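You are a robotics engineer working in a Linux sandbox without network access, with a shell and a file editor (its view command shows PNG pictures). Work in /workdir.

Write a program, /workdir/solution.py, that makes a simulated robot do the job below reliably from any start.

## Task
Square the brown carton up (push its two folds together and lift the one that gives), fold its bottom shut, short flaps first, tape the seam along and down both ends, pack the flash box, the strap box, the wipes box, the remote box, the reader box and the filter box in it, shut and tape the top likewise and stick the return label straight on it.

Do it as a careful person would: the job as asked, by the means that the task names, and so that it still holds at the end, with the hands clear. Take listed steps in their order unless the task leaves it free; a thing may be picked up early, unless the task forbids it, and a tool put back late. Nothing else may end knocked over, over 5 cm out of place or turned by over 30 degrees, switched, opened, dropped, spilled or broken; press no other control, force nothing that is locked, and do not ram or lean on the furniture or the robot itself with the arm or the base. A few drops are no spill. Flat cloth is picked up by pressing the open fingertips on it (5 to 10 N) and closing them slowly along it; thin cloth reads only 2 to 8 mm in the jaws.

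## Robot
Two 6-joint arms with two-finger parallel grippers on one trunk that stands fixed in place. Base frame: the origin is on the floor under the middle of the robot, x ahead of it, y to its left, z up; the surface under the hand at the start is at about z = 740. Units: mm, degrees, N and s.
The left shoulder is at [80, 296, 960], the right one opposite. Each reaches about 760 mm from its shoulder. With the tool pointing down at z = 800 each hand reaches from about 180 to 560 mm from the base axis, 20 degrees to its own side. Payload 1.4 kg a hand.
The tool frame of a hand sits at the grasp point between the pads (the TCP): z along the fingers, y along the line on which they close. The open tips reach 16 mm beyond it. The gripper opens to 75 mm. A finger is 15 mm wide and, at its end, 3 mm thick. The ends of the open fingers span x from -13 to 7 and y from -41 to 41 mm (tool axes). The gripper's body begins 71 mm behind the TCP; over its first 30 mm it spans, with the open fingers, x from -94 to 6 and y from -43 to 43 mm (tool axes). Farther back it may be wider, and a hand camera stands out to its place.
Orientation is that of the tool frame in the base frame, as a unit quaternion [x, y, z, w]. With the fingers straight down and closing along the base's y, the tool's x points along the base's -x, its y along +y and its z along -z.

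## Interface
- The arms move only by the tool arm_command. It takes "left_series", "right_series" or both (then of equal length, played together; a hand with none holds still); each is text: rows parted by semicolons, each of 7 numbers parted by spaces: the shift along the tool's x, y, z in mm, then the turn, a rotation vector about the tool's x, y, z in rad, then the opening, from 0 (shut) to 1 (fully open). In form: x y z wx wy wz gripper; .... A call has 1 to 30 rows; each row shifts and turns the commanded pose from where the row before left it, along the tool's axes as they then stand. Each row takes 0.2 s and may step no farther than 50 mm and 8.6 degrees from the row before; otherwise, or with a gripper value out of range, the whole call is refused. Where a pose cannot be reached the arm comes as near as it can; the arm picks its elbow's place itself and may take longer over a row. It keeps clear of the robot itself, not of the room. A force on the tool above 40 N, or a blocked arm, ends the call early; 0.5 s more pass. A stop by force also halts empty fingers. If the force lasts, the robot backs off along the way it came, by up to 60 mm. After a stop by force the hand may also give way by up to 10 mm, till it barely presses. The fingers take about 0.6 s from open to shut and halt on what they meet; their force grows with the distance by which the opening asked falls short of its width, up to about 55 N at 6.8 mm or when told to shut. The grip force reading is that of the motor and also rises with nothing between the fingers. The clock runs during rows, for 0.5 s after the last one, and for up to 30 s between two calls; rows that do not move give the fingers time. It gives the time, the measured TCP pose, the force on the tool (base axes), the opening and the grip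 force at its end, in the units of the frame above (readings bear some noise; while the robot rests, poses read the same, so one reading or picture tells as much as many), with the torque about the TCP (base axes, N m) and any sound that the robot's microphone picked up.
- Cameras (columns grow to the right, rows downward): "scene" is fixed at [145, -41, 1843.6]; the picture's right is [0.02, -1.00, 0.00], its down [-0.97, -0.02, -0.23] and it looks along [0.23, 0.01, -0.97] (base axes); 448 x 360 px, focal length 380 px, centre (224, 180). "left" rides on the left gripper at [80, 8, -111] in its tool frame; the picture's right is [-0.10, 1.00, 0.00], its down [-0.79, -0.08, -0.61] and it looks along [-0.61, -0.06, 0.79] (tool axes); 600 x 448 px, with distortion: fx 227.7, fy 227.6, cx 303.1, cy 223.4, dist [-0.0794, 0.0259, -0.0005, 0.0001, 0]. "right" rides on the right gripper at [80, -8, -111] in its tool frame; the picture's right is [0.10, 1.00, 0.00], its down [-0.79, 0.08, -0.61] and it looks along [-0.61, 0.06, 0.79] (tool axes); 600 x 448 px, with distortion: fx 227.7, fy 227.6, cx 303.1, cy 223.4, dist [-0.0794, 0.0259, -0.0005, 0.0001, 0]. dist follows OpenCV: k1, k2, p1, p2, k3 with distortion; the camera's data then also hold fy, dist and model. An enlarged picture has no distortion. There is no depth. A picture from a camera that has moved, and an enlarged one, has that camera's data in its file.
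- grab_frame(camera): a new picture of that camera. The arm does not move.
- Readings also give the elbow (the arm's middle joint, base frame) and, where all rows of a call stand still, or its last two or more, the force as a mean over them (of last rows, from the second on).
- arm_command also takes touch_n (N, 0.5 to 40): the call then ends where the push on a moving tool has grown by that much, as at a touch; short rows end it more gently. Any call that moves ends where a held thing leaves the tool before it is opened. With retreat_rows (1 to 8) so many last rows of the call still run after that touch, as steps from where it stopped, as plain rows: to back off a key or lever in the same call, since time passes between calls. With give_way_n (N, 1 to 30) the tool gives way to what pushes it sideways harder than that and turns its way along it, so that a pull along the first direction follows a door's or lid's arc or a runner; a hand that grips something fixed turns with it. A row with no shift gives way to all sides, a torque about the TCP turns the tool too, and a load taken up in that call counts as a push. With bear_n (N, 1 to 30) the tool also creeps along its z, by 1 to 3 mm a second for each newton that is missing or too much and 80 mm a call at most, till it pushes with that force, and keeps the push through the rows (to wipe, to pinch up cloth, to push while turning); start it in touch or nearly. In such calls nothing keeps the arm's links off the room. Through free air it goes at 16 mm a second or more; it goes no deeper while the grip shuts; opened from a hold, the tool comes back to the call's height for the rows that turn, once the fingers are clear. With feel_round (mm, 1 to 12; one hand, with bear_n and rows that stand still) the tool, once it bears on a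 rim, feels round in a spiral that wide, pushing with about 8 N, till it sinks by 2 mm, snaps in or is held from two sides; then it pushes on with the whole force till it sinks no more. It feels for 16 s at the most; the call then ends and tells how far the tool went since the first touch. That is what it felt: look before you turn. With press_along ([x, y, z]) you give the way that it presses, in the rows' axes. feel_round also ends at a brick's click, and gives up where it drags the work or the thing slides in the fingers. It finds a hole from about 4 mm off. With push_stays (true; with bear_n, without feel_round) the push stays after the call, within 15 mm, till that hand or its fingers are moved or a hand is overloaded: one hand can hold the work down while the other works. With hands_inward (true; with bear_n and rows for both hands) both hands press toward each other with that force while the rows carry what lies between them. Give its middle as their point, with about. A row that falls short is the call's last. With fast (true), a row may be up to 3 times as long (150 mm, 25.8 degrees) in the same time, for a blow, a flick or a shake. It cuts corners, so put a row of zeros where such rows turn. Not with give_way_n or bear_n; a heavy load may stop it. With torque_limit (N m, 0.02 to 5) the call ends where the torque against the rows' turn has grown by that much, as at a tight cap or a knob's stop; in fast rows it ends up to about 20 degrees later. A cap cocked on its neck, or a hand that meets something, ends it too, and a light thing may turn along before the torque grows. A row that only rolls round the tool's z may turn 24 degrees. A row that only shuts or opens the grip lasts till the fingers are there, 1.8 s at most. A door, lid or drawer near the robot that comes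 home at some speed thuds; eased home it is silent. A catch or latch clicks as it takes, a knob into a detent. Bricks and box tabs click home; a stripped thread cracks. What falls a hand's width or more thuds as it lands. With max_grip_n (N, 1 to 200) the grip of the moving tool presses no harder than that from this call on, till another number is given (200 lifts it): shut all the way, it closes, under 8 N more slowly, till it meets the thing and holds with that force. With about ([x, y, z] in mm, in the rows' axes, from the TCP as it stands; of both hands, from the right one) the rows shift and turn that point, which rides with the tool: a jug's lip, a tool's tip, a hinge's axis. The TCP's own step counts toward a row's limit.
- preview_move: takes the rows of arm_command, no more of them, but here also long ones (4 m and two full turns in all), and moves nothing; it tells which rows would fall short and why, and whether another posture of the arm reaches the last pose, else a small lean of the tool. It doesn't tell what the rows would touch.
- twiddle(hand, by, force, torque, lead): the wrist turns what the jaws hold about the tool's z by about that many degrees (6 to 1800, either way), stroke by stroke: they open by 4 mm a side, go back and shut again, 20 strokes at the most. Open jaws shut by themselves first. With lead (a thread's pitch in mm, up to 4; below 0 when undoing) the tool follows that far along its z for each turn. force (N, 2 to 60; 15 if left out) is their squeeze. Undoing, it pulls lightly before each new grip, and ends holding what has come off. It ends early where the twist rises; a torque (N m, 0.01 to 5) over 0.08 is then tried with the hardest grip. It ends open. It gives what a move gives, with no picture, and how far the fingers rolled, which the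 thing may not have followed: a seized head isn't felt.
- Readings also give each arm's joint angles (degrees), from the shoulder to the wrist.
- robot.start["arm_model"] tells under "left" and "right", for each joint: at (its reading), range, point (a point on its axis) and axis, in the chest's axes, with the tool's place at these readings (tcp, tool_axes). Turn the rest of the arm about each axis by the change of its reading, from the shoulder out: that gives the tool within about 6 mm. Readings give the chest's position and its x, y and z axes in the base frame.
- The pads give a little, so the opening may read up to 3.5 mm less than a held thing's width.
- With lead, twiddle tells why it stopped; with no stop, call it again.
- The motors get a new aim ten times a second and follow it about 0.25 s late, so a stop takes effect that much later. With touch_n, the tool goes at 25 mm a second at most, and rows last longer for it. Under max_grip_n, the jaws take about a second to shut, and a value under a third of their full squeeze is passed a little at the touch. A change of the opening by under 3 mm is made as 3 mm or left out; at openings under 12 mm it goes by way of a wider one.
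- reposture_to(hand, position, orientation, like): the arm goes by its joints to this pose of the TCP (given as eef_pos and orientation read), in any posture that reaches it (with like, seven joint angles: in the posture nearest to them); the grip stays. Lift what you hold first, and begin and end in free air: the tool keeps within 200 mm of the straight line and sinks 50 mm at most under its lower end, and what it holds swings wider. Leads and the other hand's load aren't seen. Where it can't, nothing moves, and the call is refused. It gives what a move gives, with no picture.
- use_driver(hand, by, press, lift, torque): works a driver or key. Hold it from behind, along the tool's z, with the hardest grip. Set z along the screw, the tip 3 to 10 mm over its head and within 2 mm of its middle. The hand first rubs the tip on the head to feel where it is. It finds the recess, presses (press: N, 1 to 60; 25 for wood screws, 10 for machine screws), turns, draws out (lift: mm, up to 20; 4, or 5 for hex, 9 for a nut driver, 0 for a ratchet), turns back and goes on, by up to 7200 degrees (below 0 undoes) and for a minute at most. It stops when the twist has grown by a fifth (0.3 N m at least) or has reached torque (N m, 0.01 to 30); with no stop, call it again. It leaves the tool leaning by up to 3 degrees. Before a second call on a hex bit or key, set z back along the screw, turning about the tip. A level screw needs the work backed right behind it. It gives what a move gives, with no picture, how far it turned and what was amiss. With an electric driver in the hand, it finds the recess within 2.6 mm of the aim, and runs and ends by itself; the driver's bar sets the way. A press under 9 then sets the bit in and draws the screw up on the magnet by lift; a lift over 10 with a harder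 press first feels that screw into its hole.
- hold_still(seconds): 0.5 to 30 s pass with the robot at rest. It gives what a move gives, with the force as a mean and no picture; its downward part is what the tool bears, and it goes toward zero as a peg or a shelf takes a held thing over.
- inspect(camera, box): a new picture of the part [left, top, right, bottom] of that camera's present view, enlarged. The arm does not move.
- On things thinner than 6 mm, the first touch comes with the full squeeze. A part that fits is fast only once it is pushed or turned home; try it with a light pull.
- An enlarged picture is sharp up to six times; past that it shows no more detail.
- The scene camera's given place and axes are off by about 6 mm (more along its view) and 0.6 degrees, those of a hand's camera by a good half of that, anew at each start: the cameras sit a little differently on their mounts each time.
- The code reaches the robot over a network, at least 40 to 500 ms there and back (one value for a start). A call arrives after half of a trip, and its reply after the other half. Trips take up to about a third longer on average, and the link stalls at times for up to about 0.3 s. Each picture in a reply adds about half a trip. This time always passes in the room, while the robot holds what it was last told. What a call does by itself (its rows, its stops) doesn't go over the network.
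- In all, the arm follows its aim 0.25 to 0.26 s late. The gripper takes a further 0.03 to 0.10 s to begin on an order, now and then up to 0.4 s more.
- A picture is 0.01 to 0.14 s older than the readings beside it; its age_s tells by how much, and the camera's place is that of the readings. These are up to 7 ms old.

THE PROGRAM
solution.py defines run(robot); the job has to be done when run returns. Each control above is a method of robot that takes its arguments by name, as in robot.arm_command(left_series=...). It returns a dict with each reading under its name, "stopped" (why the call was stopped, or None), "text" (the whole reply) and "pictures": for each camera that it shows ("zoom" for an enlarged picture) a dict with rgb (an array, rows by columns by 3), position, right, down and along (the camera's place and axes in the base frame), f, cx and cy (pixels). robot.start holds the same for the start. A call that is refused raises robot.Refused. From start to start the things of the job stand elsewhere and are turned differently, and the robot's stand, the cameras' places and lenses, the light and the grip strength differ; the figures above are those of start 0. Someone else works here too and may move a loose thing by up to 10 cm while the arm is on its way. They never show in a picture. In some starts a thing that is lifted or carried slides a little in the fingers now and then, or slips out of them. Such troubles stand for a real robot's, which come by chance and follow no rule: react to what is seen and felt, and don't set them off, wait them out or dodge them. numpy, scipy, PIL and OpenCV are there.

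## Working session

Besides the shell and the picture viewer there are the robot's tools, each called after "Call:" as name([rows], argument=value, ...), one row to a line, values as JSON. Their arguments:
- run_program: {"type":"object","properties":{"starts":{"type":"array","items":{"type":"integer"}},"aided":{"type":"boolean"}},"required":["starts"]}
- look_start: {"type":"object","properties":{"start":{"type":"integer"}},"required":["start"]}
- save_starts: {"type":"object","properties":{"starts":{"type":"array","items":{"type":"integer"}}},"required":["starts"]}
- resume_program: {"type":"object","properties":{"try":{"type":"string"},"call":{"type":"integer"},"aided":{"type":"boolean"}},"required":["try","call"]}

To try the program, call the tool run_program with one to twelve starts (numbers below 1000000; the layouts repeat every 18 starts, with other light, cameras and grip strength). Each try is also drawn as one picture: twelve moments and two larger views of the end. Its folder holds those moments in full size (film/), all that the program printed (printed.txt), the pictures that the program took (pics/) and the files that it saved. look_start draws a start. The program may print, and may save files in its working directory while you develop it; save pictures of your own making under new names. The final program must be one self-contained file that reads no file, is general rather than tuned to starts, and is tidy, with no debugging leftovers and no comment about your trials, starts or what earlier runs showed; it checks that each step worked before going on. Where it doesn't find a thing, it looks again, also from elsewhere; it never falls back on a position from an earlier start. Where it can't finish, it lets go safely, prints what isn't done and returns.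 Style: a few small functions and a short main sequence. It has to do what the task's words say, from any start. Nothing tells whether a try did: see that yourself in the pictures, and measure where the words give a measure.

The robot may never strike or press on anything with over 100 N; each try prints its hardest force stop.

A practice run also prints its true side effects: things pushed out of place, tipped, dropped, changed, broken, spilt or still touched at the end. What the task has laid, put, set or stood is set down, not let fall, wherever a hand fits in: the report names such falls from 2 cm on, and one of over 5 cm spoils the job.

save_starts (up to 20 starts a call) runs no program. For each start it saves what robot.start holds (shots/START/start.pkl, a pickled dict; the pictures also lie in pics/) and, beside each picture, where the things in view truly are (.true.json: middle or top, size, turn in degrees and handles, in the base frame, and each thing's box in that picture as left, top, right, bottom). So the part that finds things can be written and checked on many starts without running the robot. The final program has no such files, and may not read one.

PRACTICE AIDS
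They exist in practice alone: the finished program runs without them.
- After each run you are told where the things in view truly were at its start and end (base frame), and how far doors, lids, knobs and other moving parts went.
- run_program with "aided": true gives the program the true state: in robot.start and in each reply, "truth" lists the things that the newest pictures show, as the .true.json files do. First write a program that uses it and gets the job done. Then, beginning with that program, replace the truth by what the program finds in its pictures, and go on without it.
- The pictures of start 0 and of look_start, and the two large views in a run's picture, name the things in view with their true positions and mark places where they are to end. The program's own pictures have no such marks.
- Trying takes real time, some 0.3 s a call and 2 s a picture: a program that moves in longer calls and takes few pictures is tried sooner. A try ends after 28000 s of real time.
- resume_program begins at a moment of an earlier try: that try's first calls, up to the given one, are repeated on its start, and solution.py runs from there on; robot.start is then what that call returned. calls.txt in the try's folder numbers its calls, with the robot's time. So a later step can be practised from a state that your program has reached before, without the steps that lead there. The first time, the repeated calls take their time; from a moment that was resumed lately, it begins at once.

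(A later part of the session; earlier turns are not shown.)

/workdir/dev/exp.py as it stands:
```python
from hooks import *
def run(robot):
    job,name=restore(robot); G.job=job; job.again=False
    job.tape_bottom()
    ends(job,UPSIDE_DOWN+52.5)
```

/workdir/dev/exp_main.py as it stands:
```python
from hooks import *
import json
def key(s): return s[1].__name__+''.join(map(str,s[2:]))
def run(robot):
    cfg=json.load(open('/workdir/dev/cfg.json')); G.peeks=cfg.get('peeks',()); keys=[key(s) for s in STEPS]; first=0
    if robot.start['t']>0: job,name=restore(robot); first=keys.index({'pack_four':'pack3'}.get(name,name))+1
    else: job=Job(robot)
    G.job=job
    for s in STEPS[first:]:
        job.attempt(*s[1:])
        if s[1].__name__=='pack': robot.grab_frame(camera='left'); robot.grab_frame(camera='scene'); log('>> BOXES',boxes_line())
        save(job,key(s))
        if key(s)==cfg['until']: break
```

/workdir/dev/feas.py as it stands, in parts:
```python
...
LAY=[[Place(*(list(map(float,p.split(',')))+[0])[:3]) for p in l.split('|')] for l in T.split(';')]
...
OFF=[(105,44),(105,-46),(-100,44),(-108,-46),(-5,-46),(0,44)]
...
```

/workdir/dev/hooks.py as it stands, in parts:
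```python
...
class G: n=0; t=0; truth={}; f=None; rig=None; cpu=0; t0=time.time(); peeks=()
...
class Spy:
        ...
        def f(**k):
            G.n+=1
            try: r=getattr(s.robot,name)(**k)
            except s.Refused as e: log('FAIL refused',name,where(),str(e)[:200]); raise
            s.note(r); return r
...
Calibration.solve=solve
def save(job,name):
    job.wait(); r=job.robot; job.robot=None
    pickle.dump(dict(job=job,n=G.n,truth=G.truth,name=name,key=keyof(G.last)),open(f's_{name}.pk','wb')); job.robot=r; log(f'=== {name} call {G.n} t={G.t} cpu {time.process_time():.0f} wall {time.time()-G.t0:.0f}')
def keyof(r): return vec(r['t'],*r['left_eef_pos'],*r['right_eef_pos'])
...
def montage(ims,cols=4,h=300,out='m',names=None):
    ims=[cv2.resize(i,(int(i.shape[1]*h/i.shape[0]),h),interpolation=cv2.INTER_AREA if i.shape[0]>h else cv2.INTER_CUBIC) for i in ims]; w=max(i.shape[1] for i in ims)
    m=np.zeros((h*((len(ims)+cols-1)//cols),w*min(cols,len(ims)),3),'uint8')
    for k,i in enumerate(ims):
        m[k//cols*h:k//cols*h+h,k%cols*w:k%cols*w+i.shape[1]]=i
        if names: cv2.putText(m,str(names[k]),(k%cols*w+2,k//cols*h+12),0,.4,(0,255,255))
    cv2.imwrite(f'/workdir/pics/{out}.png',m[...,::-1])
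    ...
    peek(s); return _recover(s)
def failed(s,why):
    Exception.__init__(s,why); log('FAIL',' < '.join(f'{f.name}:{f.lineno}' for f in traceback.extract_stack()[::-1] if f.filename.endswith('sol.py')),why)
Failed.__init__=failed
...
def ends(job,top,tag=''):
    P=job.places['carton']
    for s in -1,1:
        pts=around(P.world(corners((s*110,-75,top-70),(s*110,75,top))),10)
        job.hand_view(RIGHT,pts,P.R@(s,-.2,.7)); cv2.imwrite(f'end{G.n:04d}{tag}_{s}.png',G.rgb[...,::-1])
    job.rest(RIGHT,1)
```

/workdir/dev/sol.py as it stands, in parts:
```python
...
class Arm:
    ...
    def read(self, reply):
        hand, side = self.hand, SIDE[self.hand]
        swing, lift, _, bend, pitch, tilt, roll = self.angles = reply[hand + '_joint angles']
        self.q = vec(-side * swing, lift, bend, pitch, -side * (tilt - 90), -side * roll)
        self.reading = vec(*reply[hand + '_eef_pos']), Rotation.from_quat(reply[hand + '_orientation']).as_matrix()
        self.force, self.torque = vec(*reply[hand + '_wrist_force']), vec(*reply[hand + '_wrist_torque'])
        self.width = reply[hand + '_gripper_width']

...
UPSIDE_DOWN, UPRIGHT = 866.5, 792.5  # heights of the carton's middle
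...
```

```bash
cd /workdir/dev; grep "/seal r\|exp.*seal r\|seal r " ../runs/126_start28/log.txt | cut -c1-170; cat > /tmp/e.py <<'E'
from hooks import *
fs=sorted(f for r in sys.argv[1:] for f in glob.glob(f'/workdir/runs/{r}*/end*.png'))
montage([cv2.imread(f)[...,::-1] for f in fs],min(4,len(fs)),300,names=[f[14:] for f in fs])
E
PYTHONPATH=.:$PYTHONPATH python3 /tmp/e.py 126
```

```text
#306 t=577.6 tape_bottom/seal r p[583.3 22.6 934.6] e[-0.4 0.3 3.6] F[1.8 0.6 -3.3] w21.8 q[22 38 50 20 -46 -30] 
#307 t=579.2 tape_bottom/seal r p[564.1 25.5 874.6] e[-2.3 -1.8 -3.4] F[2.4 1.5 -2.8] w21.8 q[22 37 64 9 -47 -27] 
#308 t=581.6 tape_bottom/seal r p[543.5 31.8 877.6] e[-5.1 -0.8 -0.4] F[9.5 -2.8 -1.6] w21.8 q[23 33 70 6 -46 -25] 
#309 t=588.5 tape_bottom/seal r p[522.2 38.2 926.6] e[-3.6 -1.1 -3.9] F[1.6 0.4 3.8] w21.8 q[28 23 75 9 -40 -29] 
#310 t=595.4 tape_bottom/seal r p[463.9 49.4 925.2] e[-0.6 -8. -5.3] F[1.1 0.3 3. ] w21.8 q[43 3 105 -6 -21 -39] 
#311 t=596.6 tape_bottom/seal r p[460.7 50.6 925.1] e[-0.1 -7.8 -5.4] F[1.2 0.9 1.9] w21.8 q[44 3 107 -7 -19 -39] 
#313 t=607.7 tape_bottom/seal r p[375.9 75.7 924.9] e[-1.3 -7.2 -5.6] F[0.6 0.7 3.3] w21.8 q[66 -6 121 -15 4 -44] 
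#314 t=614.6 tape_bottom/seal r p[309.4 105.7 922. ] e[-1.8 3.3 6.7] F[-0.3 0.3 -4.3] w21.8 q[85 -3 128 -27 23 -49] 
#315 t=618.8 tape_bottom/seal r p[324.3 96.2 879.9] e[8.8 -4.9 16.9] F[-7.9 2.9 -3. ] w21.8 q[84 4 136 -44 26 -52] 
#316 t=621.6 tape_bottom/seal r p[325.9 98.5 875.2] e[10.4 -2.6 12.2] F[-9.8 3. -4.2] w22.1 q[75 -2 132 -31 14 -40] {'heard': 'snap'} 
#317 t=623.5 tape_bottom/seal r p[294.3 108.7 870.9] e[-3.5 2.4 -0.1] F[0.3 -1.6 -4.4] w21.8 q[78 -3 130 -27 14 -38] 
#318 t=626.5 tape_bottom/seal r p[285.5 111.1 968.1] e[-2.7 1.9 -0.9] F[-0.2 -1. -5.9] w21.8 q[82 -7 112 -5 18 -39] 
```

View /workdir/pics/m.png

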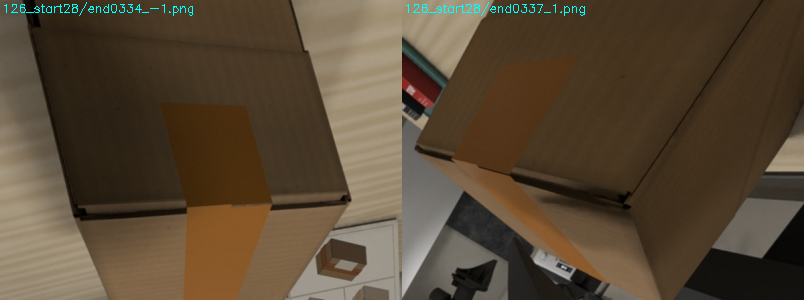

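```bash
cd /workdir; grep "seal [lr] " runs/126_start28/log.txt | grep -o "{'heard.*" | sed "s/{'heard': '//;s/'}//;s/rip/r/g;s/, //g" | tr '\n' ' '; tools/ed <<'E'
sub(("default=0) < 11:","default=0) < 15:"))
E
python3 - <<'E'
s=open('/workdir/dev/hooks.py').read()
s=s.replace("""def failed(s,why):
""","""class Enough(Exception): pass
def failed(s,why):
    G.fails=getattr(G,'fails',0)+1
    if G.fails>3: raise Enough(why)
""")
s=s.replace("def save(job,name):\n","def save(job,name):\n    G.fails=0\n")
open('/workdir/dev/hooks.py','w').write(s)
s=open('/workdir/dev/exp_main.py').read()
s=s.replace("        save(job,key(s))\n","        if key(s) in('tape_bottom','tape_top') and cfg.get('ends'): ends(job,(UPRIGHT if key(s)=='tape_top' else UPSIDE_DOWN)+52.5)\n        save(job,key(s))\n")
open('/workdir/dev/exp_main.py','w').write(s)
E
echo '{"until":"stick_label","peeks":[],"ends":1}' > dev/cfg.json; cp dev/exp_main.py dev/exp.py
```

```text
r  rr  rrr  r  rrrrr  rr  rrr  snap  
```

Call:
run_program(starts=[21,23,30,33], aided=true)

```text
start 21: the program ran to its end; ended at 504 s after 293 calls; force stops 0; side effects: rt carton right is still touched; rt carton back is still touched; rt carton left is still touched; picture: runs/127_start21/film.png
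truly, at the start (base frame, mm): flash box middle [448.0, 382.0, 764.0], turned 95.0 degrees; brown carton inside top [455.0, 205.0, 818.0], turned -90.0 degrees; strap box middle [439.0, 472.0, 760.0], turned 95.0 degrees; wipes box middle [652.0, 401.0, 758.0], turned 95.0 degrees; remote box middle [651.0, 492.0, 757.0], turned 95.0 degrees; reader box middle [549.0, 482.0, 755.0], turned 95.0 degrees; filter box middle [552.0, 392.0, 754.0], turned 95.0 degrees; return label middle [574.0, -310.0, 815.0], turned -90.0 degrees; brown carton back bottom flap middle [411.0, 55.0, 751.0], turned to 0.0 degrees (shut 90.0, open 0.0); brown carton right bottom flap middle [415.0, 20.0, 744.0], turned to -0.0 degrees (shut 90.0, open 0.0); brown carton front bottom flap middle [411.0, 205.0, 742.0], turned to 0.0 degrees (shut 90.0, open 0.0); brown carton back wall middle [500.0, 55.0, 751.0], turned to 178.0 degrees (shut 90.0, open 0.0); brown carton left bottom flap middle [415.0, 240.0, 748.0], turned to 0.0 degrees (shut 90.0, open 0.0); brown carton left wall middle [500.0, 240.0, 748.0], turned to 2.0 degrees (shut 90.0, open 0.0); brown carton back top flap middle [589.0, 55.0, 751.0], turned to 0.0 degrees (shut 90.0, open 0.0); red tape gun middle [525.0, -155.0, 769.0], turned 10.0 degrees
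truly, at the end (base frame, mm): brown carton middle [534.0, 148.0, 742.0], turned -81.0 degrees; flash box middle [447.0, 384.0, 764.0], turned 96.0 degrees; brown carton inside top [490.0, 141.0, 819.0], turned -81.0 degrees; strap box middle [439.0, 472.0, 760.0], turned 95.0 degrees; wipes box middle [652.0, 401.0, 758.0], turned 95.0 degrees; remote box middle [651.0, 492.0, 757.0], turned 95.0 degrees; reader box middle [549.0, 482.0, 755.0], turned 95.0 degrees; filter box middle [552.0, 392.0, 754.0], turned 95.0 degrees; return label middle [574.0, -310.0, 815.0], turned -90.0 degrees; brown carton left wall middle [522.0, 229.0, 814.0], turned to 67.3 degrees (shut 90.0, open 0.0); brown carton right wall middle [555.0, 8.0, 812.0], turned to 67.3 degrees (shut 90.0, open 0.0); brown carton left bottom flap middle [438.0, 217.0, 814.0], turned to 0.0 degrees (shut 90.0, open 0.0); brown carton back wall middle [543.0, 90.0, 884.0], turned to 112.8 degrees (shut 90.0, open 0.0); brown carton right bottom flap middle [471.0, -4.0, 812.0], turned to -0.0 degrees (shut 90.0, open 0.0); brown carton left top flap middle [606.0, 242.0, 814.0], turned to 0.0 degrees (shut 90.0, open 0.0); brown carton back bottom flap middle [455.0, 77.0, 884.0], turned to 0.0 degrees (shut 90.0, open 0.0)
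truly, parts that move: brown carton back bottom flap turns from 90 (shut) to 0 (open) degrees: 0 at the start, 0 to 0 on the way, 0 at the end; brown carton right bottom flap turns from 90 (shut) to 0 (open) degrees: -0 at the start, -0 to -0 on the way, -0 at the end; brown carton front bottom flap turns from 90 (shut) to 0 (open) degrees: 0 at the start, 0 to 0.1 on the way, 0.1 at the end; brown carton back wall turns from 90 (shut) to 0 (open) degrees: 178 at the start, 57 to 178 on the way, 112.8 at the end; brown carton left bottom flap turns from 90 (shut) to 0 (open) degrees: 0 at the start, 0 to 0 on the way, 0 at the end; brown carton left wall turns from 90 (shut) to 0 (open) degrees: 2 at the start, 2 to 123 on the way, 67.3 at the end; brown carton back top flap turns from 90 (shut) to 0 (open) degrees: 0 at the start, 0 to 0 on the way, 0 at the end; brown carton left top flap turns from 90 (shut) to 0 (open) degrees: 0 at the start, 0 to 0 on the way, 0 at the end

start 23: the program ran to its end; ended at 1673 s after 882 calls; force stops 0; side effects: rt carton left top is still touched; picture: runs/127_start23/film.png
truly, at the start (base frame, mm): brown carton middle [319.0, 81.0, 742.0], turned -70.0 degrees; flash box middle [498.0, 368.0, 764.0], turned -90.0 degrees; brown carton inside top [277.0, 66.0, 818.0], turned -70.0 degrees; strap box middle [498.0, 278.0, 760.0], turned -90.0 degrees; wipes box middle [293.0, 369.0, 758.0], turned -90.0 degrees; remote box middle [285.0, 279.0, 757.0], turned -90.0 degrees; reader box middle [388.0, 278.0, 755.0], turned -90.0 degrees; filter box middle [393.0, 368.0, 754.0], turned -90.0 degrees; return label middle [446.0, -467.0, 815.0], turned -104.0 degrees; brown carton front bottom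 flap middle [235.0, 51.0, 742.0], turned to 0.0 degrees (shut 90.0, open 0.0); brown carton back bottom flap middle [285.0, -90.0, 751.0], turned to 0.0 degrees (shut 90.0, open 0.0); brown carton left bottom flap middle [227.0, 85.0, 748.0], turned to 0.0 degrees (shut 90.0, open 0.0); brown carton back wall middle [369.0, -60.0, 751.0], turned to 178.0 degrees (shut 90.0, open 0.0); brown carton left wall middle [307.0, 114.0, 748.0], turned to 2.0 degrees (shut 90.0, open 0.0); loan tray middle [393.0, 324.0, 746.0], turned -90.0 degrees; brown carton front top flap middle [402.0, 111.0, 742.0], turned to 0.0 degrees (shut 90.0, open 0.0)
truly, at the end (base frame, mm): brown carton middle [388.0, 192.0, 793.0], turned 9.0 degrees; flash box middle [353.0, 74.0, 767.0], turned 100.0 degrees; wipes box middle [402.0, 149.0, 782.0], turned 98.0 degrees; filter box middle [460.0, 87.0, 757.0], turned -81.0 degrees; return label middle [446.0, -467.0, 815.0], turned -104.0 degrees; brown carton left top flap middle [320.0, 104.0, 815.0], turned to 128.7 degrees (shut 90.0, open 0.0); brown carton left wall middle [291.0, 99.0, 792.0], turned to 88.7 degrees (shut 90.0, open 0.0); brown carton back wall middle [415.0, 41.0, 792.0], turned to 91.3 degrees (shut 90.0, open 0.0); brown carton back bottom flap middle [409.0, 79.0, 742.0], turned to 89.9 degrees (shut 90.0, open 0.0); brown carton back top flap middle [415.0, 42.0, 881.0], turned to 1.4 degrees (shut 90.0, open 0.0); brown carton front top flap middle [388.0, 192.0, 881.0], turned to 0.4 degrees (shut 90.0, open 0.0); brown carton right top flap middle [474.0, 127.0, 839.0], turned to 90.2 degrees (shut 90.0, open 0.0); loan tray middle [393.0, 324.0, 746.0], turned -90.0 degrees; carton leaflet middle [709.0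, -13.0, 873.0], turned -100.0 degrees; label feeder middle [471.0, -474.0, 777.0], turned -104.0 degrees
truly, parts that move: brown carton front bottom flap turns from 90 (shut) to 0 (open) degrees: 0 at the start, 0 to 90.4 on the way, 89.9 at the end; brown carton back bottom flap turns from 90 (shut) to 0 (open) degrees: 0 at the start, 0 to 90.3 on the way, 89.9 at the end; brown carton left bottom flap turns from 90 (shut) to 0 (open) degrees: 0 at the start, 0 to 145.9 on the way, 89.7 at the end; brown carton back wall turns from 90 (shut) to 0 (open) degrees: 178 at the start, 45 to 178 on the way, 91.3 at the end; brown carton left wall turns from 90 (shut) to 0 (open) degrees: 2 at the start, 2 to 107.8 on the way, 88.7 at the end; brown carton front top flap turns from 90 (shut) to 0 (open) degrees: 0 at the start, -1.7 to 3.3 on the way, 0.4 at the end; brown carton left top flap turns from 90 (shut) to 0 (open) degrees: 0 at the start, 0 to 132.1 on the way, 128.7 at the end; brown carton back top flap turns from 90 (shut) to 0 (open) degrees: 0 at the start, -0.8 to 4.9 on the way, 1.4 at the end

start 30: the program ran to its end; ended at 1648 s after 835 calls; force stops 0; side effects: none; picture: runs/127_start30/film.png
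truly, at the start (base frame, mm): brown carton middle [397.0, 62.0, 742.0], turned -71.0 degrees; flash box middle [584.0, 364.0, 764.0], turned -90.0 degrees; brown carton inside top [355.0, 47.0, 818.0], turned -71.0 degrees; strap box middle [584.0, 274.0, 760.0], turned -90.0 degrees; wipes box middle [379.0, 365.0, 758.0], turned -90.0 degrees; remote box middle [371.0, 275.0, 757.0], turned -90.0 degrees; reader box middle [474.0, 274.0, 755.0], turned -90.0 degrees; filter box middle [479.0, 364.0, 754.0], turned -90.0 degrees; return label middle [549.0, -477.0, 815.0], turned -111.0 degrees; brown carton front bottom flap middle [313.0, 33.0, 742.0], turned to 0.0 degrees (shut 90.0, open 0.0); brown carton left bottom flap middle [305.0, 67.0, 748.0], turned to 0.0 degrees (shut 90.0, open 0.0); brown carton back bottom flap middle [362.0, -109.0, 751.0], turned to 0.0 degrees (shut 90.0, open 0.0); brown carton left wall middle [385.0, 95.0, 748.0], turned to 2.0 degrees (shut 90.0, open 0.0); brown carton back wall middle [446.0, -80.0, 751.0], turned to 178.0 degrees (shut 90.0, open 0.0); brown carton left top flap middle [466.0, 123.0, 748.0], turned to 0.0 degrees (shut 90.0, open 0.0); brown carton front top flap middle [481.0, 91.0, 742.0], turned to 0.0 degrees (shut 90.0, open 0.0)
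truly, at the end (base frame, mm): brown carton middle [374.0, 70.0, 792.0], turned 23.0 degrees; return label middle [404.0, -35.0, 845.0], turned -66.0 degrees; loan tray middle [479.0, 320.0, 746.0], turned -90.0 degrees
truly, parts that move: brown carton front bottom flap turns from 90 (shut) to 0 (open) degrees: 0 at the start, 0 to 90.5 on the way, 90 at the end; brown carton left bottom flap turns from 90 (shut) to 0 (open) degrees: 0 at the start, 0 to 145.7 on the way, 89.7 at the end; brown carton back bottom flap turns from 90 (shut) to 0 (open) degrees: 0 at the start, 0 to 90.4 on the way, 90 at the end; brown carton left wall turns from 90 (shut) to 0 (open) degrees: 2 at the start, 2 to 112 on the way, 90.3 at the end; brown carton back wall turns from 90 (shut) to 0 (open) degrees: 178 at the start, 45 to 178 on the way, 89.7 at the end; brown carton left top flap turns from 90 (shut) to 0 (open) degrees: 0 at the start, -0.6 to 109.1 on the way, 89.8 at the end; brown carton front top flap turns from 90 (shut) to 0 (open) degrees: 0 at the start, -2.4 to 90.4 on the way, 90.2 at the end; brown carton back top flap turns from 90 (shut) to 0 (open) degrees: 0 at the start, 0 to 90.6 on the way, 90.1 at the end

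start 33: the program ran to its end; ended at 1867 s after 855 calls; force stops 0; side effects: rt carton left top is still touched; picture: runs/127_start33/film.png
truly, at the start (base frame, mm): brown carton middle [391.0, 107.0, 742.0], turned -99.0 degrees; flash box middle [488.0, 411.0, 764.0], turned -93.0 degrees; brown carton inside top [347.0, 114.0, 818.0], turned -99.0 degrees; strap box middle [484.0, 321.0, 760.0], turned -93.0 degrees; wipes box middle [283.0, 421.0, 758.0], turned -93.0 degrees; remote box middle [271.0, 331.0, 757.0], turned -93.0 degrees; reader box middle [374.0, 326.0, 755.0], turned -93.0 degrees; filter box middle [383.0, 416.0, 754.0], turned -93.0 degrees; return label middle [363.0, -450.0, 815.0], turned -80.0 degrees; brown carton back bottom flap middle [281.0, -28.0, 751.0], turned to 0.0 degrees (shut 90.0, open 0.0); loan tray middle [381.0, 372.0, 746.0], turned -93.0 degrees; brown carton back wall middle [368.0, -41.0, 751.0], turned to 178.0 degrees (shut 90.0, open 0.0); brown carton front bottom flap middle [303.0, 121.0, 742.0], turned to 0.0 degrees (shut 90.0, open 0.0); brown carton left bottom flap middle [312.0, 155.0, 748.0], turned to 0.0 degrees (shut 90.0, open 0.0); brown carton left wall middle [396.0, 142.0, 748.0], turned to 2.0 degrees (shut 90.0, open 0.0); brown carton back top flap middle [456.0, -54.0, 751.0], turned to 0.0 degrees (shut 90.0, open 0.0)
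truly, at the end (base frame, mm): brown carton middle [440.0, 163.0, 793.0], turned 1.0 degrees; wipes box middle [456.0, 119.0, 782.0], turned 87.0 degrees; reader box middle [506.0, 129.0, 758.0], turned -92.0 degrees; brown carton left top flap middle [361.0, 86.0, 815.0], turned to 129.9 degrees (shut 90.0, open 0.0); brown carton left wall middle [332.0, 85.0, 792.0], turned to 87.9 degrees (shut 90.0, open 0.0); brown carton back wall middle [447.0, 10.0, 792.0], turned to 92.1 degrees (shut 90.0, open 0.0); brown carton front bottom flap middle [440.0, 125.0, 742.0], turned to 89.9 degrees (shut 90.0, open 0.0); brown carton back top flap middle [447.0, 11.0, 881.0], turned to 1.4 degrees (shut 90.0, open 0.0); brown carton front top flap middle [440.0, 162.0, 881.0], turned to 1.3 degrees (shut 90.0, open 0.0); brown carton right top flap middle [517.0, 86.0, 838.0], turned to 92.0 degrees (shut 90.0, open 0.0); brown carton right bottom flap middle [517.0, 86.0, 746.0], turned to 89.7 degrees (shut 90.0, open 0.0); loan tray middle [381.0, 372.0, 746.0], turned -93.0 degrees; carton leaflet middle [739.0, 75.0, 873.0], turned -77.0 degrees; label feeder middle [389.0, -446.0, 777.0], turned -80.0 degrees; red tape gun middle [540.0, -398.0, 769.0], turned -79.0 degrees
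truly, parts that move: brown carton back bottom flap turns from 90 (shut) to 0 (open) degrees: 0 at the start, -1.5 to 90.4 on the way, 89.9 at the end; brown carton back wall turns from 90 (shut) to 0 (open) degrees: 178 at the start, 45 to 178 on the way, 92.1 at the end; brown carton front bottom flap turns from 90 (shut) to 0 (open) degrees: 0 at the start, -1.5 to 90.4 on the way, 89.9 at the end; brown carton left bottom flap turns from 90 (shut) to 0 (open) degrees: 0 at the start, 0 to 146.1 on the way, 89.7 at the end; brown carton left wall turns from 90 (shut) to 0 (open) degrees: 2 at the start, 2 to 108.5 on the way, 87.9 at the end; brown carton back top flap turns from 90 (shut) to 0 (open) degrees: 0 at the start, -0.9 to 2.1 on the way, 1.4 at the end; brown carton front top flap turns from 90 (shut) to 0 (open) degrees: 0 at the start, -2.2 to 1.9 on the way, 1.3 at the end; brown carton left top flap turns from 90 (shut) to 0 (open) degrees: 0 at the start, -1.5 to 132.1 on the way, 129.9 at the end
```

```bash
cd /workdir; W=170 tools/sm 127; for s in 23 33; do grep "BOXES\|GRASP.*box" runs/127_start$s/log.txt | cut -c1-170; done
```

```text
== 127_start21 last: turn_gun call 145 t=228.4 cpu 28 wall 226 | 1.01 rej 4
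 after turn_gun: #188 t=308.0 square l p[506.9 234.4 745.1] e[0. 0. 0.] F[0.7 0.3 -1.7] w0.0 stopped in row 21 (right hand): the arm was blocked (hand on something 
 after turn_gun: #188 t=308.0 square r p[493.1 72.2 911.2] e[-0. -0. -0.] F[-0.5 -0.1 0.5] w35.0 stopped in row 21 (right hand): the arm was blocked (hand on something 
 after turn_gun: FAIL do:1491 < square:1684 < attempt:1875 a hand was stopped
 after turn_gun: FAIL do:1491 < steer:1498 < square:1683 < attempt:1875 a hand was stopped
 after turn_gun: FAIL do:1491 < steer:1498 < square:1683 < attempt:1875 a hand was stopped
 after turn_gun: EXC failed:144 < do:1491 < do:130 < steer:1498 < square:1683 < attempt:1875 hooks.Enough: a hand was stopped
== 127_start23 last: shut_top call 697 t=1329.3 cpu 93 wall 1296 | 0.99 rej 5
 after shut_bottom: FAIL seal:1760 < tape_bottom:1845 < attempt:1875 the tape has not gone on in one strip
 after pack4: FAIL pack:1798 < attempt:1875 the filter box does not go down
 after shut_top: FAIL do:1491 < shut_long_flaps:1741 < seal:1750 < tape_top:1866 < attempt:1875 a hand was stopped
 after shut_top: FAIL do:1491 < shut_long_flaps:1741 < seal:1750 < tape_top:1866 < attempt:1875 a hand was stopped
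 after shut_top: FAIL do:1491 < shut_long_flaps:1741 < seal:1750 < tape_top:1866 < attempt:1875 a hand was stopped
 after shut_top: EXC failed:144 < do:1491 < do:130 < shut_long_flaps:1741 < seal:1750 < tape_top:1866 < attempt:1875 hooks.Enough: a hand was stopped
== 127_start30 last: stick_label call 835 t=1647.8 cpu 106 wall 1607 | 0.95 rej 8
 after turn_gun: #173 t=297.3 square/approach l p[399.5 158.9 748.1] e[-0. 0. 0.] F[0. -0.9 -0.7] w0.0 stopped in row 11 (left hand): the force on the tool changed by as 
 after turn_gun: #173 t=297.3 square/approach r p[470.6 -218.5 756.9] e[0. 0. -0.] F[-1.3 0. 0.6] w35.0 stopped in row 11 (left hand): the force on the tool changed by as
 after pack2: #517 t=982.5 pack/take l p[365.6 274. 819.5] e[-0. -0. 0.] F[-1.3 0.1 -0.3] w14.6 stopped in row 8 (left hand): the held thing left the tool; the comman 
 after pack2: FAIL do:1491 < take:1545 < pack:1789 < attempt:1875 a hand was stopped
== 127_start33 last: shut_top call 670 t=1466.2 cpu 89 wall 1347 | 1.00 rej 7
 after turn_between: FAIL pack:1798 < attempt:1875 the reader box does not go down
 after turn_between: FAIL pack:1798 < attempt:1875 the reader box does not go down
 after shut_top: FAIL do:1491 < shut_long_flaps:1741 < seal:1750 < tape_top:1866 < attempt:1875 a hand was stopped
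 after shut_top: FAIL do:1491 < shut_long_flaps:1741 < seal:1750 < tape_top:1866 < attempt:1875 a hand was stopped
 after shut_top: FAIL do:1491 < shut_long_flaps:1741 < seal:1750 < tape_top:1866 < attempt:1875 a hand was stopped
 after shut_top: EXC failed:144 < do:1491 < do:130 < shut_long_flaps:1741 < seal:1750 < tape_top:1866 < attempt:1875 hooks.Enough: a hand was stopped
GRASP@463 flash box [7.5 0. -1.5] [0. 0. 0.] true-was [17.4 -6.5 2.6] true-now [10.7 -6.1 -1.2] tilt 7 age 0
>> BOXES fla[50. 33. 767.]2/0
GRASP@492 strap box [1. 0. 1.] [0. -2.6 -0. ] true-was [12.9 -5.8 0.2] true-now [13.3 -5.8 -1.3] tilt 4 age 0
>> BOXES fla[51. 34. 767.]2/0 str[53. -36. 763.]-0/0
GRASP@521 wipes box [-0. 0. 4.] [-0. 0.8 -0. ] true-was [9.2 -5.9 3.4] true-now [11.1 -6. -0.2] tilt 30 age 0
>> BOXES fla[51. 34. 767.]1/0 str[51. -36. 763.]-1/0 wip[21. -22. 793.]-1/0
GRASP@550 remote box [-1. 0. 4.] [0. 0. 0.] true-was [8.7 -5.5 1.8] true-now [11.5 -5.6 -1.2] tilt 32 age 0
>> BOXES fla[51. 34. 767.]1/0 str[51. -36. 763.]-0/0 wip[21. -31. 793.]6/0 rem[16. 21. 800.]2/0
GRASP@598 reader box [3.5 0. 1. ] [-0. 1.5 -0. ] true-was [9.8 -5.4 1.4] true-now [9.8 -2.5 -1.2] tilt 7 age 0
>> BOXES fla[-51. -33. 767.]1/0 str[-54. 37. 763.]-2/0 wip[ 6. 33. 782.]-1/90 rem[15. -16. 780.]1/49 rea[55. 41. 758.]-2/0
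GRASP@628 filter box [3. 0. -0.5] [0. -1.9 0. ] true-was [9.5 -5.9 0.5] true-now [9.6 -3.4 -0.4] tilt 7 age 0
GRASP@639 filter box [-0.5 -0. -1.5] [0. -2.2 0. ] true-was [14.4 -6.4 0.3] true-now [14.9 -6.4 2. ] tilt 2 age 0
GRASP@661 filter box [2. 0. 0.] [0. -2.2 0. ] true-was [9.7 -5.8 0.6] true-now [9.7 -4.5 -0.3] tilt 7 age 0
>> BOXES fla[-52. -34. 767.]1/0 str[-57. 37. 763.]-1/0 wip[ 6. 33. 782.]-1/90 rem[13. -20. 780.]0/90 rea[55. 40. 758.]-2/0 fil[55. -36. 757.]1/0
GRASP@403 flash box [0. 0. 0.] [0. 0. 0.] true-was [11.5 -1.7 0.1] true-now [11.5 -1.7 0.1] tilt 4 age 0
>> BOXES fla[51. 39. 767.]-1/0
GRASP@432 strap box [-0. 0. 0.5] [-0. -2.6 0. ] true-was [11.8 -0.9 0.9] true-now [12.9 -0.9 0.5] tilt 4 age 0
>> BOXES fla[51. 39. 767.]-1/0 str[58. -38. 763.]1/0
GRASP@461 wipes box [-4. 0. 0.] [0. 0. 0.] true-was [6.3 -1.4 -0.7] true-now [9.8 -1.5 1.2] tilt 31 age 0
>> BOXES fla[50. 40. 767.]0/0 str[57. -37. 763.]1/0 wip[21. -42. 793.]3/0
GRASP@490 remote box [0. -0. 3.] [0. 0. 0.] true-was [8.1 -1.6 4.9] true-now [9.5 -1.6 2.3] tilt 34 age 0
>> BOXES fla[51. 39. 767.]0/0 str[58. -38. 763.]1/0 wip[21. -43. 793.]3/0 rem[18. 43. 800.]-2/0
GRASP@539 reader box [1.5 -0. 0.5] [0. 1.9 0. ] true-was [10.4 -0.5 1.1] true-now [10.5 1. -0.2] tilt 7 age 0
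GRASP@550 reader box [-0.5 0. -1. ] [-0. -2.3 -0. ] true-was [11.9 -3.4 -1.8] true-now [12.7 -3.4 -0.7] tilt 2 age 0
GRASP@572 reader box [2. -0. 2.] [0. 1.9 0. ] true-was [9.9 -0.9 2.5] true-now [10. 0.3 -0.3] tilt 7 age 0
GRASP@583 reader box [-0.5 0. -2. ] [-0. -2.3 -0. ] true-was [12.4 -3.5 -2.3] true-now [12.9 -3.5 -0.2] tilt 1 age 0
GRASP@605 reader box [3.5 -0. 1. ] [0. 2.2 -0. ] true-was [10.6 -0.4 1.5] true-now [10.8 2.7 -1.2] tilt 7 age 0
>> BOXES fla[-51. -40. 767.]0/0 str[-62. 37. 763.]-2/0 wip[-2. 36. 784.]-6/67 rem[-18. -45. 800.]-1/0 rea[62. 44. 758.]-2/0
GRASP@635 filter box [-0. 0. 2.] [-0. -1.1 0. ] true-was [9.3 0.4 2.6] true-now [9.3 -0.9 0.9] tilt 7 age 0
>> BOXES fla[-51. -40. 767.]0/0 str[-62. 37. 763.]-2/0 wip[-2. 36. 784.]-6/67 rem[13. -47. 782.]7/63 rea[62. 44. 758.]-2/0 fil[70. -30. 757.]9/0
```

```bash
cd /workdir; sed -n '/=== turn_gun/,$p' runs/127_start21/log.txt | grep -v "travel\|steer" | cut -c1-210 | head -42; grep "^#188" runs/127_start21/log.txt | tail -1 | cut -c130-420; grep "tape_bottom/seal [lr] " runs/127_start23/log.txt | grep -o "{'heard.*" | sed "s/{'heard': '//;s/'}//;s/rip/r/g;s/, //g" | tr '\n' ' '; echo; for s in 23 30 33; do grep "/seal r" runs/127_start$s/log.txt | awk 'NR%12==3' | cut -c1-140; done; cd dev; python3 - <<'E'
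from feas import *
for n in range(18): print(n,vec(*LAY[n][1]).round(),end='; ')
print(OFF)
E
```

```text
=== turn_gun call 145 t=228.4 cpu 28 wall 226
@146 square/form/find carton [496.8 132.1 0.5] off[-3.2 2.1 0.5]
@147 lay_out/approach/find carton [496.8 132.6 0.5] off[-3.2 2.6 0.5]
@153 lay_out/approach/find carton [496.3 131.6 1. ] off[-3.7 1.6 1. ]
#154 t=244.3 square/lay_out/approach l p[493.1 252.5 828.6] e[-1.1 0.9 -1.4] F[-0.6 0.1 -1.1] w0.0 q[0 33 96 32 16 -2] 
#154 t=244.3 square/lay_out/approach r p[498.5 11.4 833.1] e[0. -0.2 3.1] F[0.4 -0.3 -0.5] w0.0 q[32 49 67 40 -2 36] 
#155 t=247.7 square/lay_out/approach l p[495.6 252.4 768.2] e[1.4 0.9 3.2] F[-0.3 0. 0.5] w0.0 q[ 0 40 100 20 16 -2] 
#155 t=247.7 square/lay_out/approach r p[500.9 11.9 769.9] e[2.5 0.3 4.9] F[-0.2 0.6 -0.1] w0.0 q[32 55 72 29 -2 36] 
#160 t=252.3 square/lay_out l p[493.8 253.7 750.5] e[-0.4 2.1 3.5] F[-0.6 1.1 8.4] w0.0 q[ 0 42 101 17 16 -3] 
#160 t=252.3 square/lay_out r p[500.7 11.7 756.2] e[2.3 0.1 9.2] F[1. -0.1 10.1] w0.0 q[32 56 73 27 -2 36] 
#161 t=256.7 square/lay_out l p[509.2 182.1 753.5] e[-1.1 6.4 -6.5] F[0.3 1. -0.2] w0.0 q[-9 46 91 23 15 -4] 
#161 t=256.7 square/lay_out r p[450.9 -54.2 758.4] e[-0.8 2.8 -1.6] F[0.6 0.7 0.5] w0.0 q[28 41 102 14 -1 40] 
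#162 t=258.4 square/lay_out l p[509.7 179.8 823.6] e[-0.6 4.1 -6.4] F[-1.3 -0.2 -0.7] w0.0 q[-9 39 86 34 15 -4] 
#162 t=258.4 square/lay_out r p[450.1 -57. 826.8] e[-1.5 0. -3.2] F[-0.6 -0.4 0.1] w0.0 q[28 33 98 27 -1 40] 
@162 square/lay_out carton [481. 59.4 -14.2] off[-19. -70.6 -14.2]
@166 square/lay_out/find carton [487. 69.4 -15.7] off[-13. -60.6 -15.7]
@167 square/approach/find carton [486.5 69.4 -15.7] off[-13.5 -60.6 -15.7]
@173 square/approach/find carton [486. 69.9 -15.2] off[-3.4 2. 0.8]
#174 t=281.2 square/approach l p[527.2 256.3 829.8] e[0.5 -2.5 -0.2] F[2.4 1.2 -1.1] w0.0 q[12 42 94 18 52 3] 
#174 t=281.2 square/approach r p[424.9 -124.2 828.9] e[0.9 -3.6 0.2] F[-1.7 -0.3 0.4] w35.0 q[18 16 148 -40 -6 56] 
#175 t=286.5 square/approach l p[527.5 257. 743.2] e[1. -0.8 3.2] F[-0.7 -0.8 5.8] w0.0 q[12 55 95 4 52 2] 
#175 t=286.5 square/approach r p[422.8 -120.7 742.6] e[-1.2 -0.1 2.6] F[-3.2 -2.6 7.4] w34.8 q[19 41 147 -64 -6 56] 
#187 t=302.5 square l p[507.2 234.2 743.7] e[-17.7 -17.8 3.7] F[1.2 3.3 5.6] w0.0 q[11 55 98 5 56 0] 
#187 t=302.5 square r p[457.1 -29.7 890.5] e[11.6 11.6 23.9] F[-0.7 -3.1 1.2] w35.0 q[30 16 132 -30 2 63] 
#188 t=308.0 square l p[506.9 234.4 745.1] e[0. 0. 0.] F[0.7 0.3 -1.7] w0.0 q[11 55 97 6 56 0] stopped in row 21 (right hand): the arm was blocked (hand on something 
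#188 t=308.0 square r p[493.1 72.2 911.2] e[-0. -0. -0.] F[-0.5 -0.1 0.5] w35.0 q[41 30 100 -2 16 66] stopped in row 21 (right hand): the arm was blocked (hand on something 
FAIL do:1491 < square:1684 < attempt:1875 a hand was stopped
>> lw=110 in[455. 127. 822.] -105.0
#190 t=309.2 recover l p[506.4 233. 748.2] e[-0.6 -1.4 3.1] F[-0.1 -0.5 2.3] w9.5 q[11 55 97 6 58 0] 
#191 t=311.7 recover l p[497.1 257.1 850.3] e[-0.5 3.8 -18.3] F[0.8 1. -0.6] w10.0 q[13 38 97 26 54 5] 
%197 form/examine/find scores [[57624], [53339], [56850], [61109], [69644], [70860], [57605]]
%198 examine/find/seek scores [[57430], [53713], [57358], [61318], [69761], [70752], [58323]]
@198 form/examine/find carton [500.6 112.1 -6.5] in[463. 153. 818.] -97.0
%203 square/form/examine scores [[50697, 46366], [49498, 38576], [55361, 40967], [60657, 44246], [69086, 66735], [70350, 89557], [52965, 79685]]
@203 square/form/examine carton [499.6 110.6 -5.8] 
@205 square/approach/find carton [500.1 112.6 -6.5] in[463. 153. 818.] -97.0
@211 square/approach/find carton [501.1 123.6 -7. ] lw=64 in[463. 153. 818.] -97.0
#212 t=352.2 square/approach l p[508.7 266.4 831.6] e[0.1 -1. 1.6] F[-1.5 -0.4 1.2] w0.0 q[13 45 86 37 49 7] 
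#212 t=352.2 square/approach r p[467.4 -55. 955.1] e[-1.7 -0.5 2.2] F[0. 0.5 0.7] w35.0 q[19 15 106 12 -23 49] 
#213 t=362.6 square/approach l p[511.1 268.2 742.5] e[2.5 1.7 2.5] F[-0.6 -0.3 4.5] w0.0 q[13 56 87 24 49 7] 
#213 t=362.6 square/approach r p[467.7 -55.7 743.4] e[-1.4 -1.3 3.4] F[-1. -2. 5.] w34.8 q[19 45 119 -30 -24 49] 
>> lw=70 in[471. 151. 819.] -93.0
nd): the arm was blocked (hand on something 
r  rr  rrr  rrrrr  rrr  snap  r  rr  rrrr  rrrr  rrr  rr  snap  
#307 t=564.8 tape_bottom/seal r p[507.3 39.6 876.7] e[-13.2 1.1 -1.3] F[9.6 -0.2 -2.8] w21.9 q[23 32 72 10 -55 -25] 
#370 t=703.3 tape_bottom/seal r p[496.3 39.7 876.8] e[-11.9 -0.9 -1.2] F[6.7 -2.6 -4.7] w22.0 q[23 31 74 10 -56 -26] 
#340 t=634.8 tape_bottom/seal r p[539.4 -47.4 877.8] e[-8. 0.7 -0.2] F[8.3 -3.2 -4. ] w22.1 q[15 24 84 4 -49 -22] 
#716 t=1368.0 tape_top/seal r p[548.9 -49.6 806.1] e[-7.8 -2.2 2.1] F[8.4 -3.9 -4.2] w22.1 q[15 29 93 -9 -47 -22] 
#310 t=664.0 tape_bottom/seal r p[545.9 -21.9 877. ] e[-5.4 -0.1 -1. ] F[10.5 -2.6 -3.4] w22.0 q[17 29 76 7 -49 -24] 
0 [425. 270.   0.]; 1 [397. 374.  -4.]; 2 [405. 314.   1.]; 3 [548. 436. 185.]; 4 [495. 295.   3.]; 5 [390. 325.   0.]; 6 [497. 240.  -4.]; 7 [447. 425.  13.]; 8 [490. 368.  -3.]; 9 [572. 312.   2.]; 10 [465. 470.   0.]; 11 [525. 467.   0.]; 12 [480. 325.   0.]; 13 [410. 382.   0.]; 14 [530. 324.   0.]; 15 [383. 372.  -2.]; 16 [470. 315.   4.]; 17 [421. 418.   4.]; [(105, 44), (105, -46), (-100, 44), (-108, -46), (-5, -46), (0, 44)]
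```

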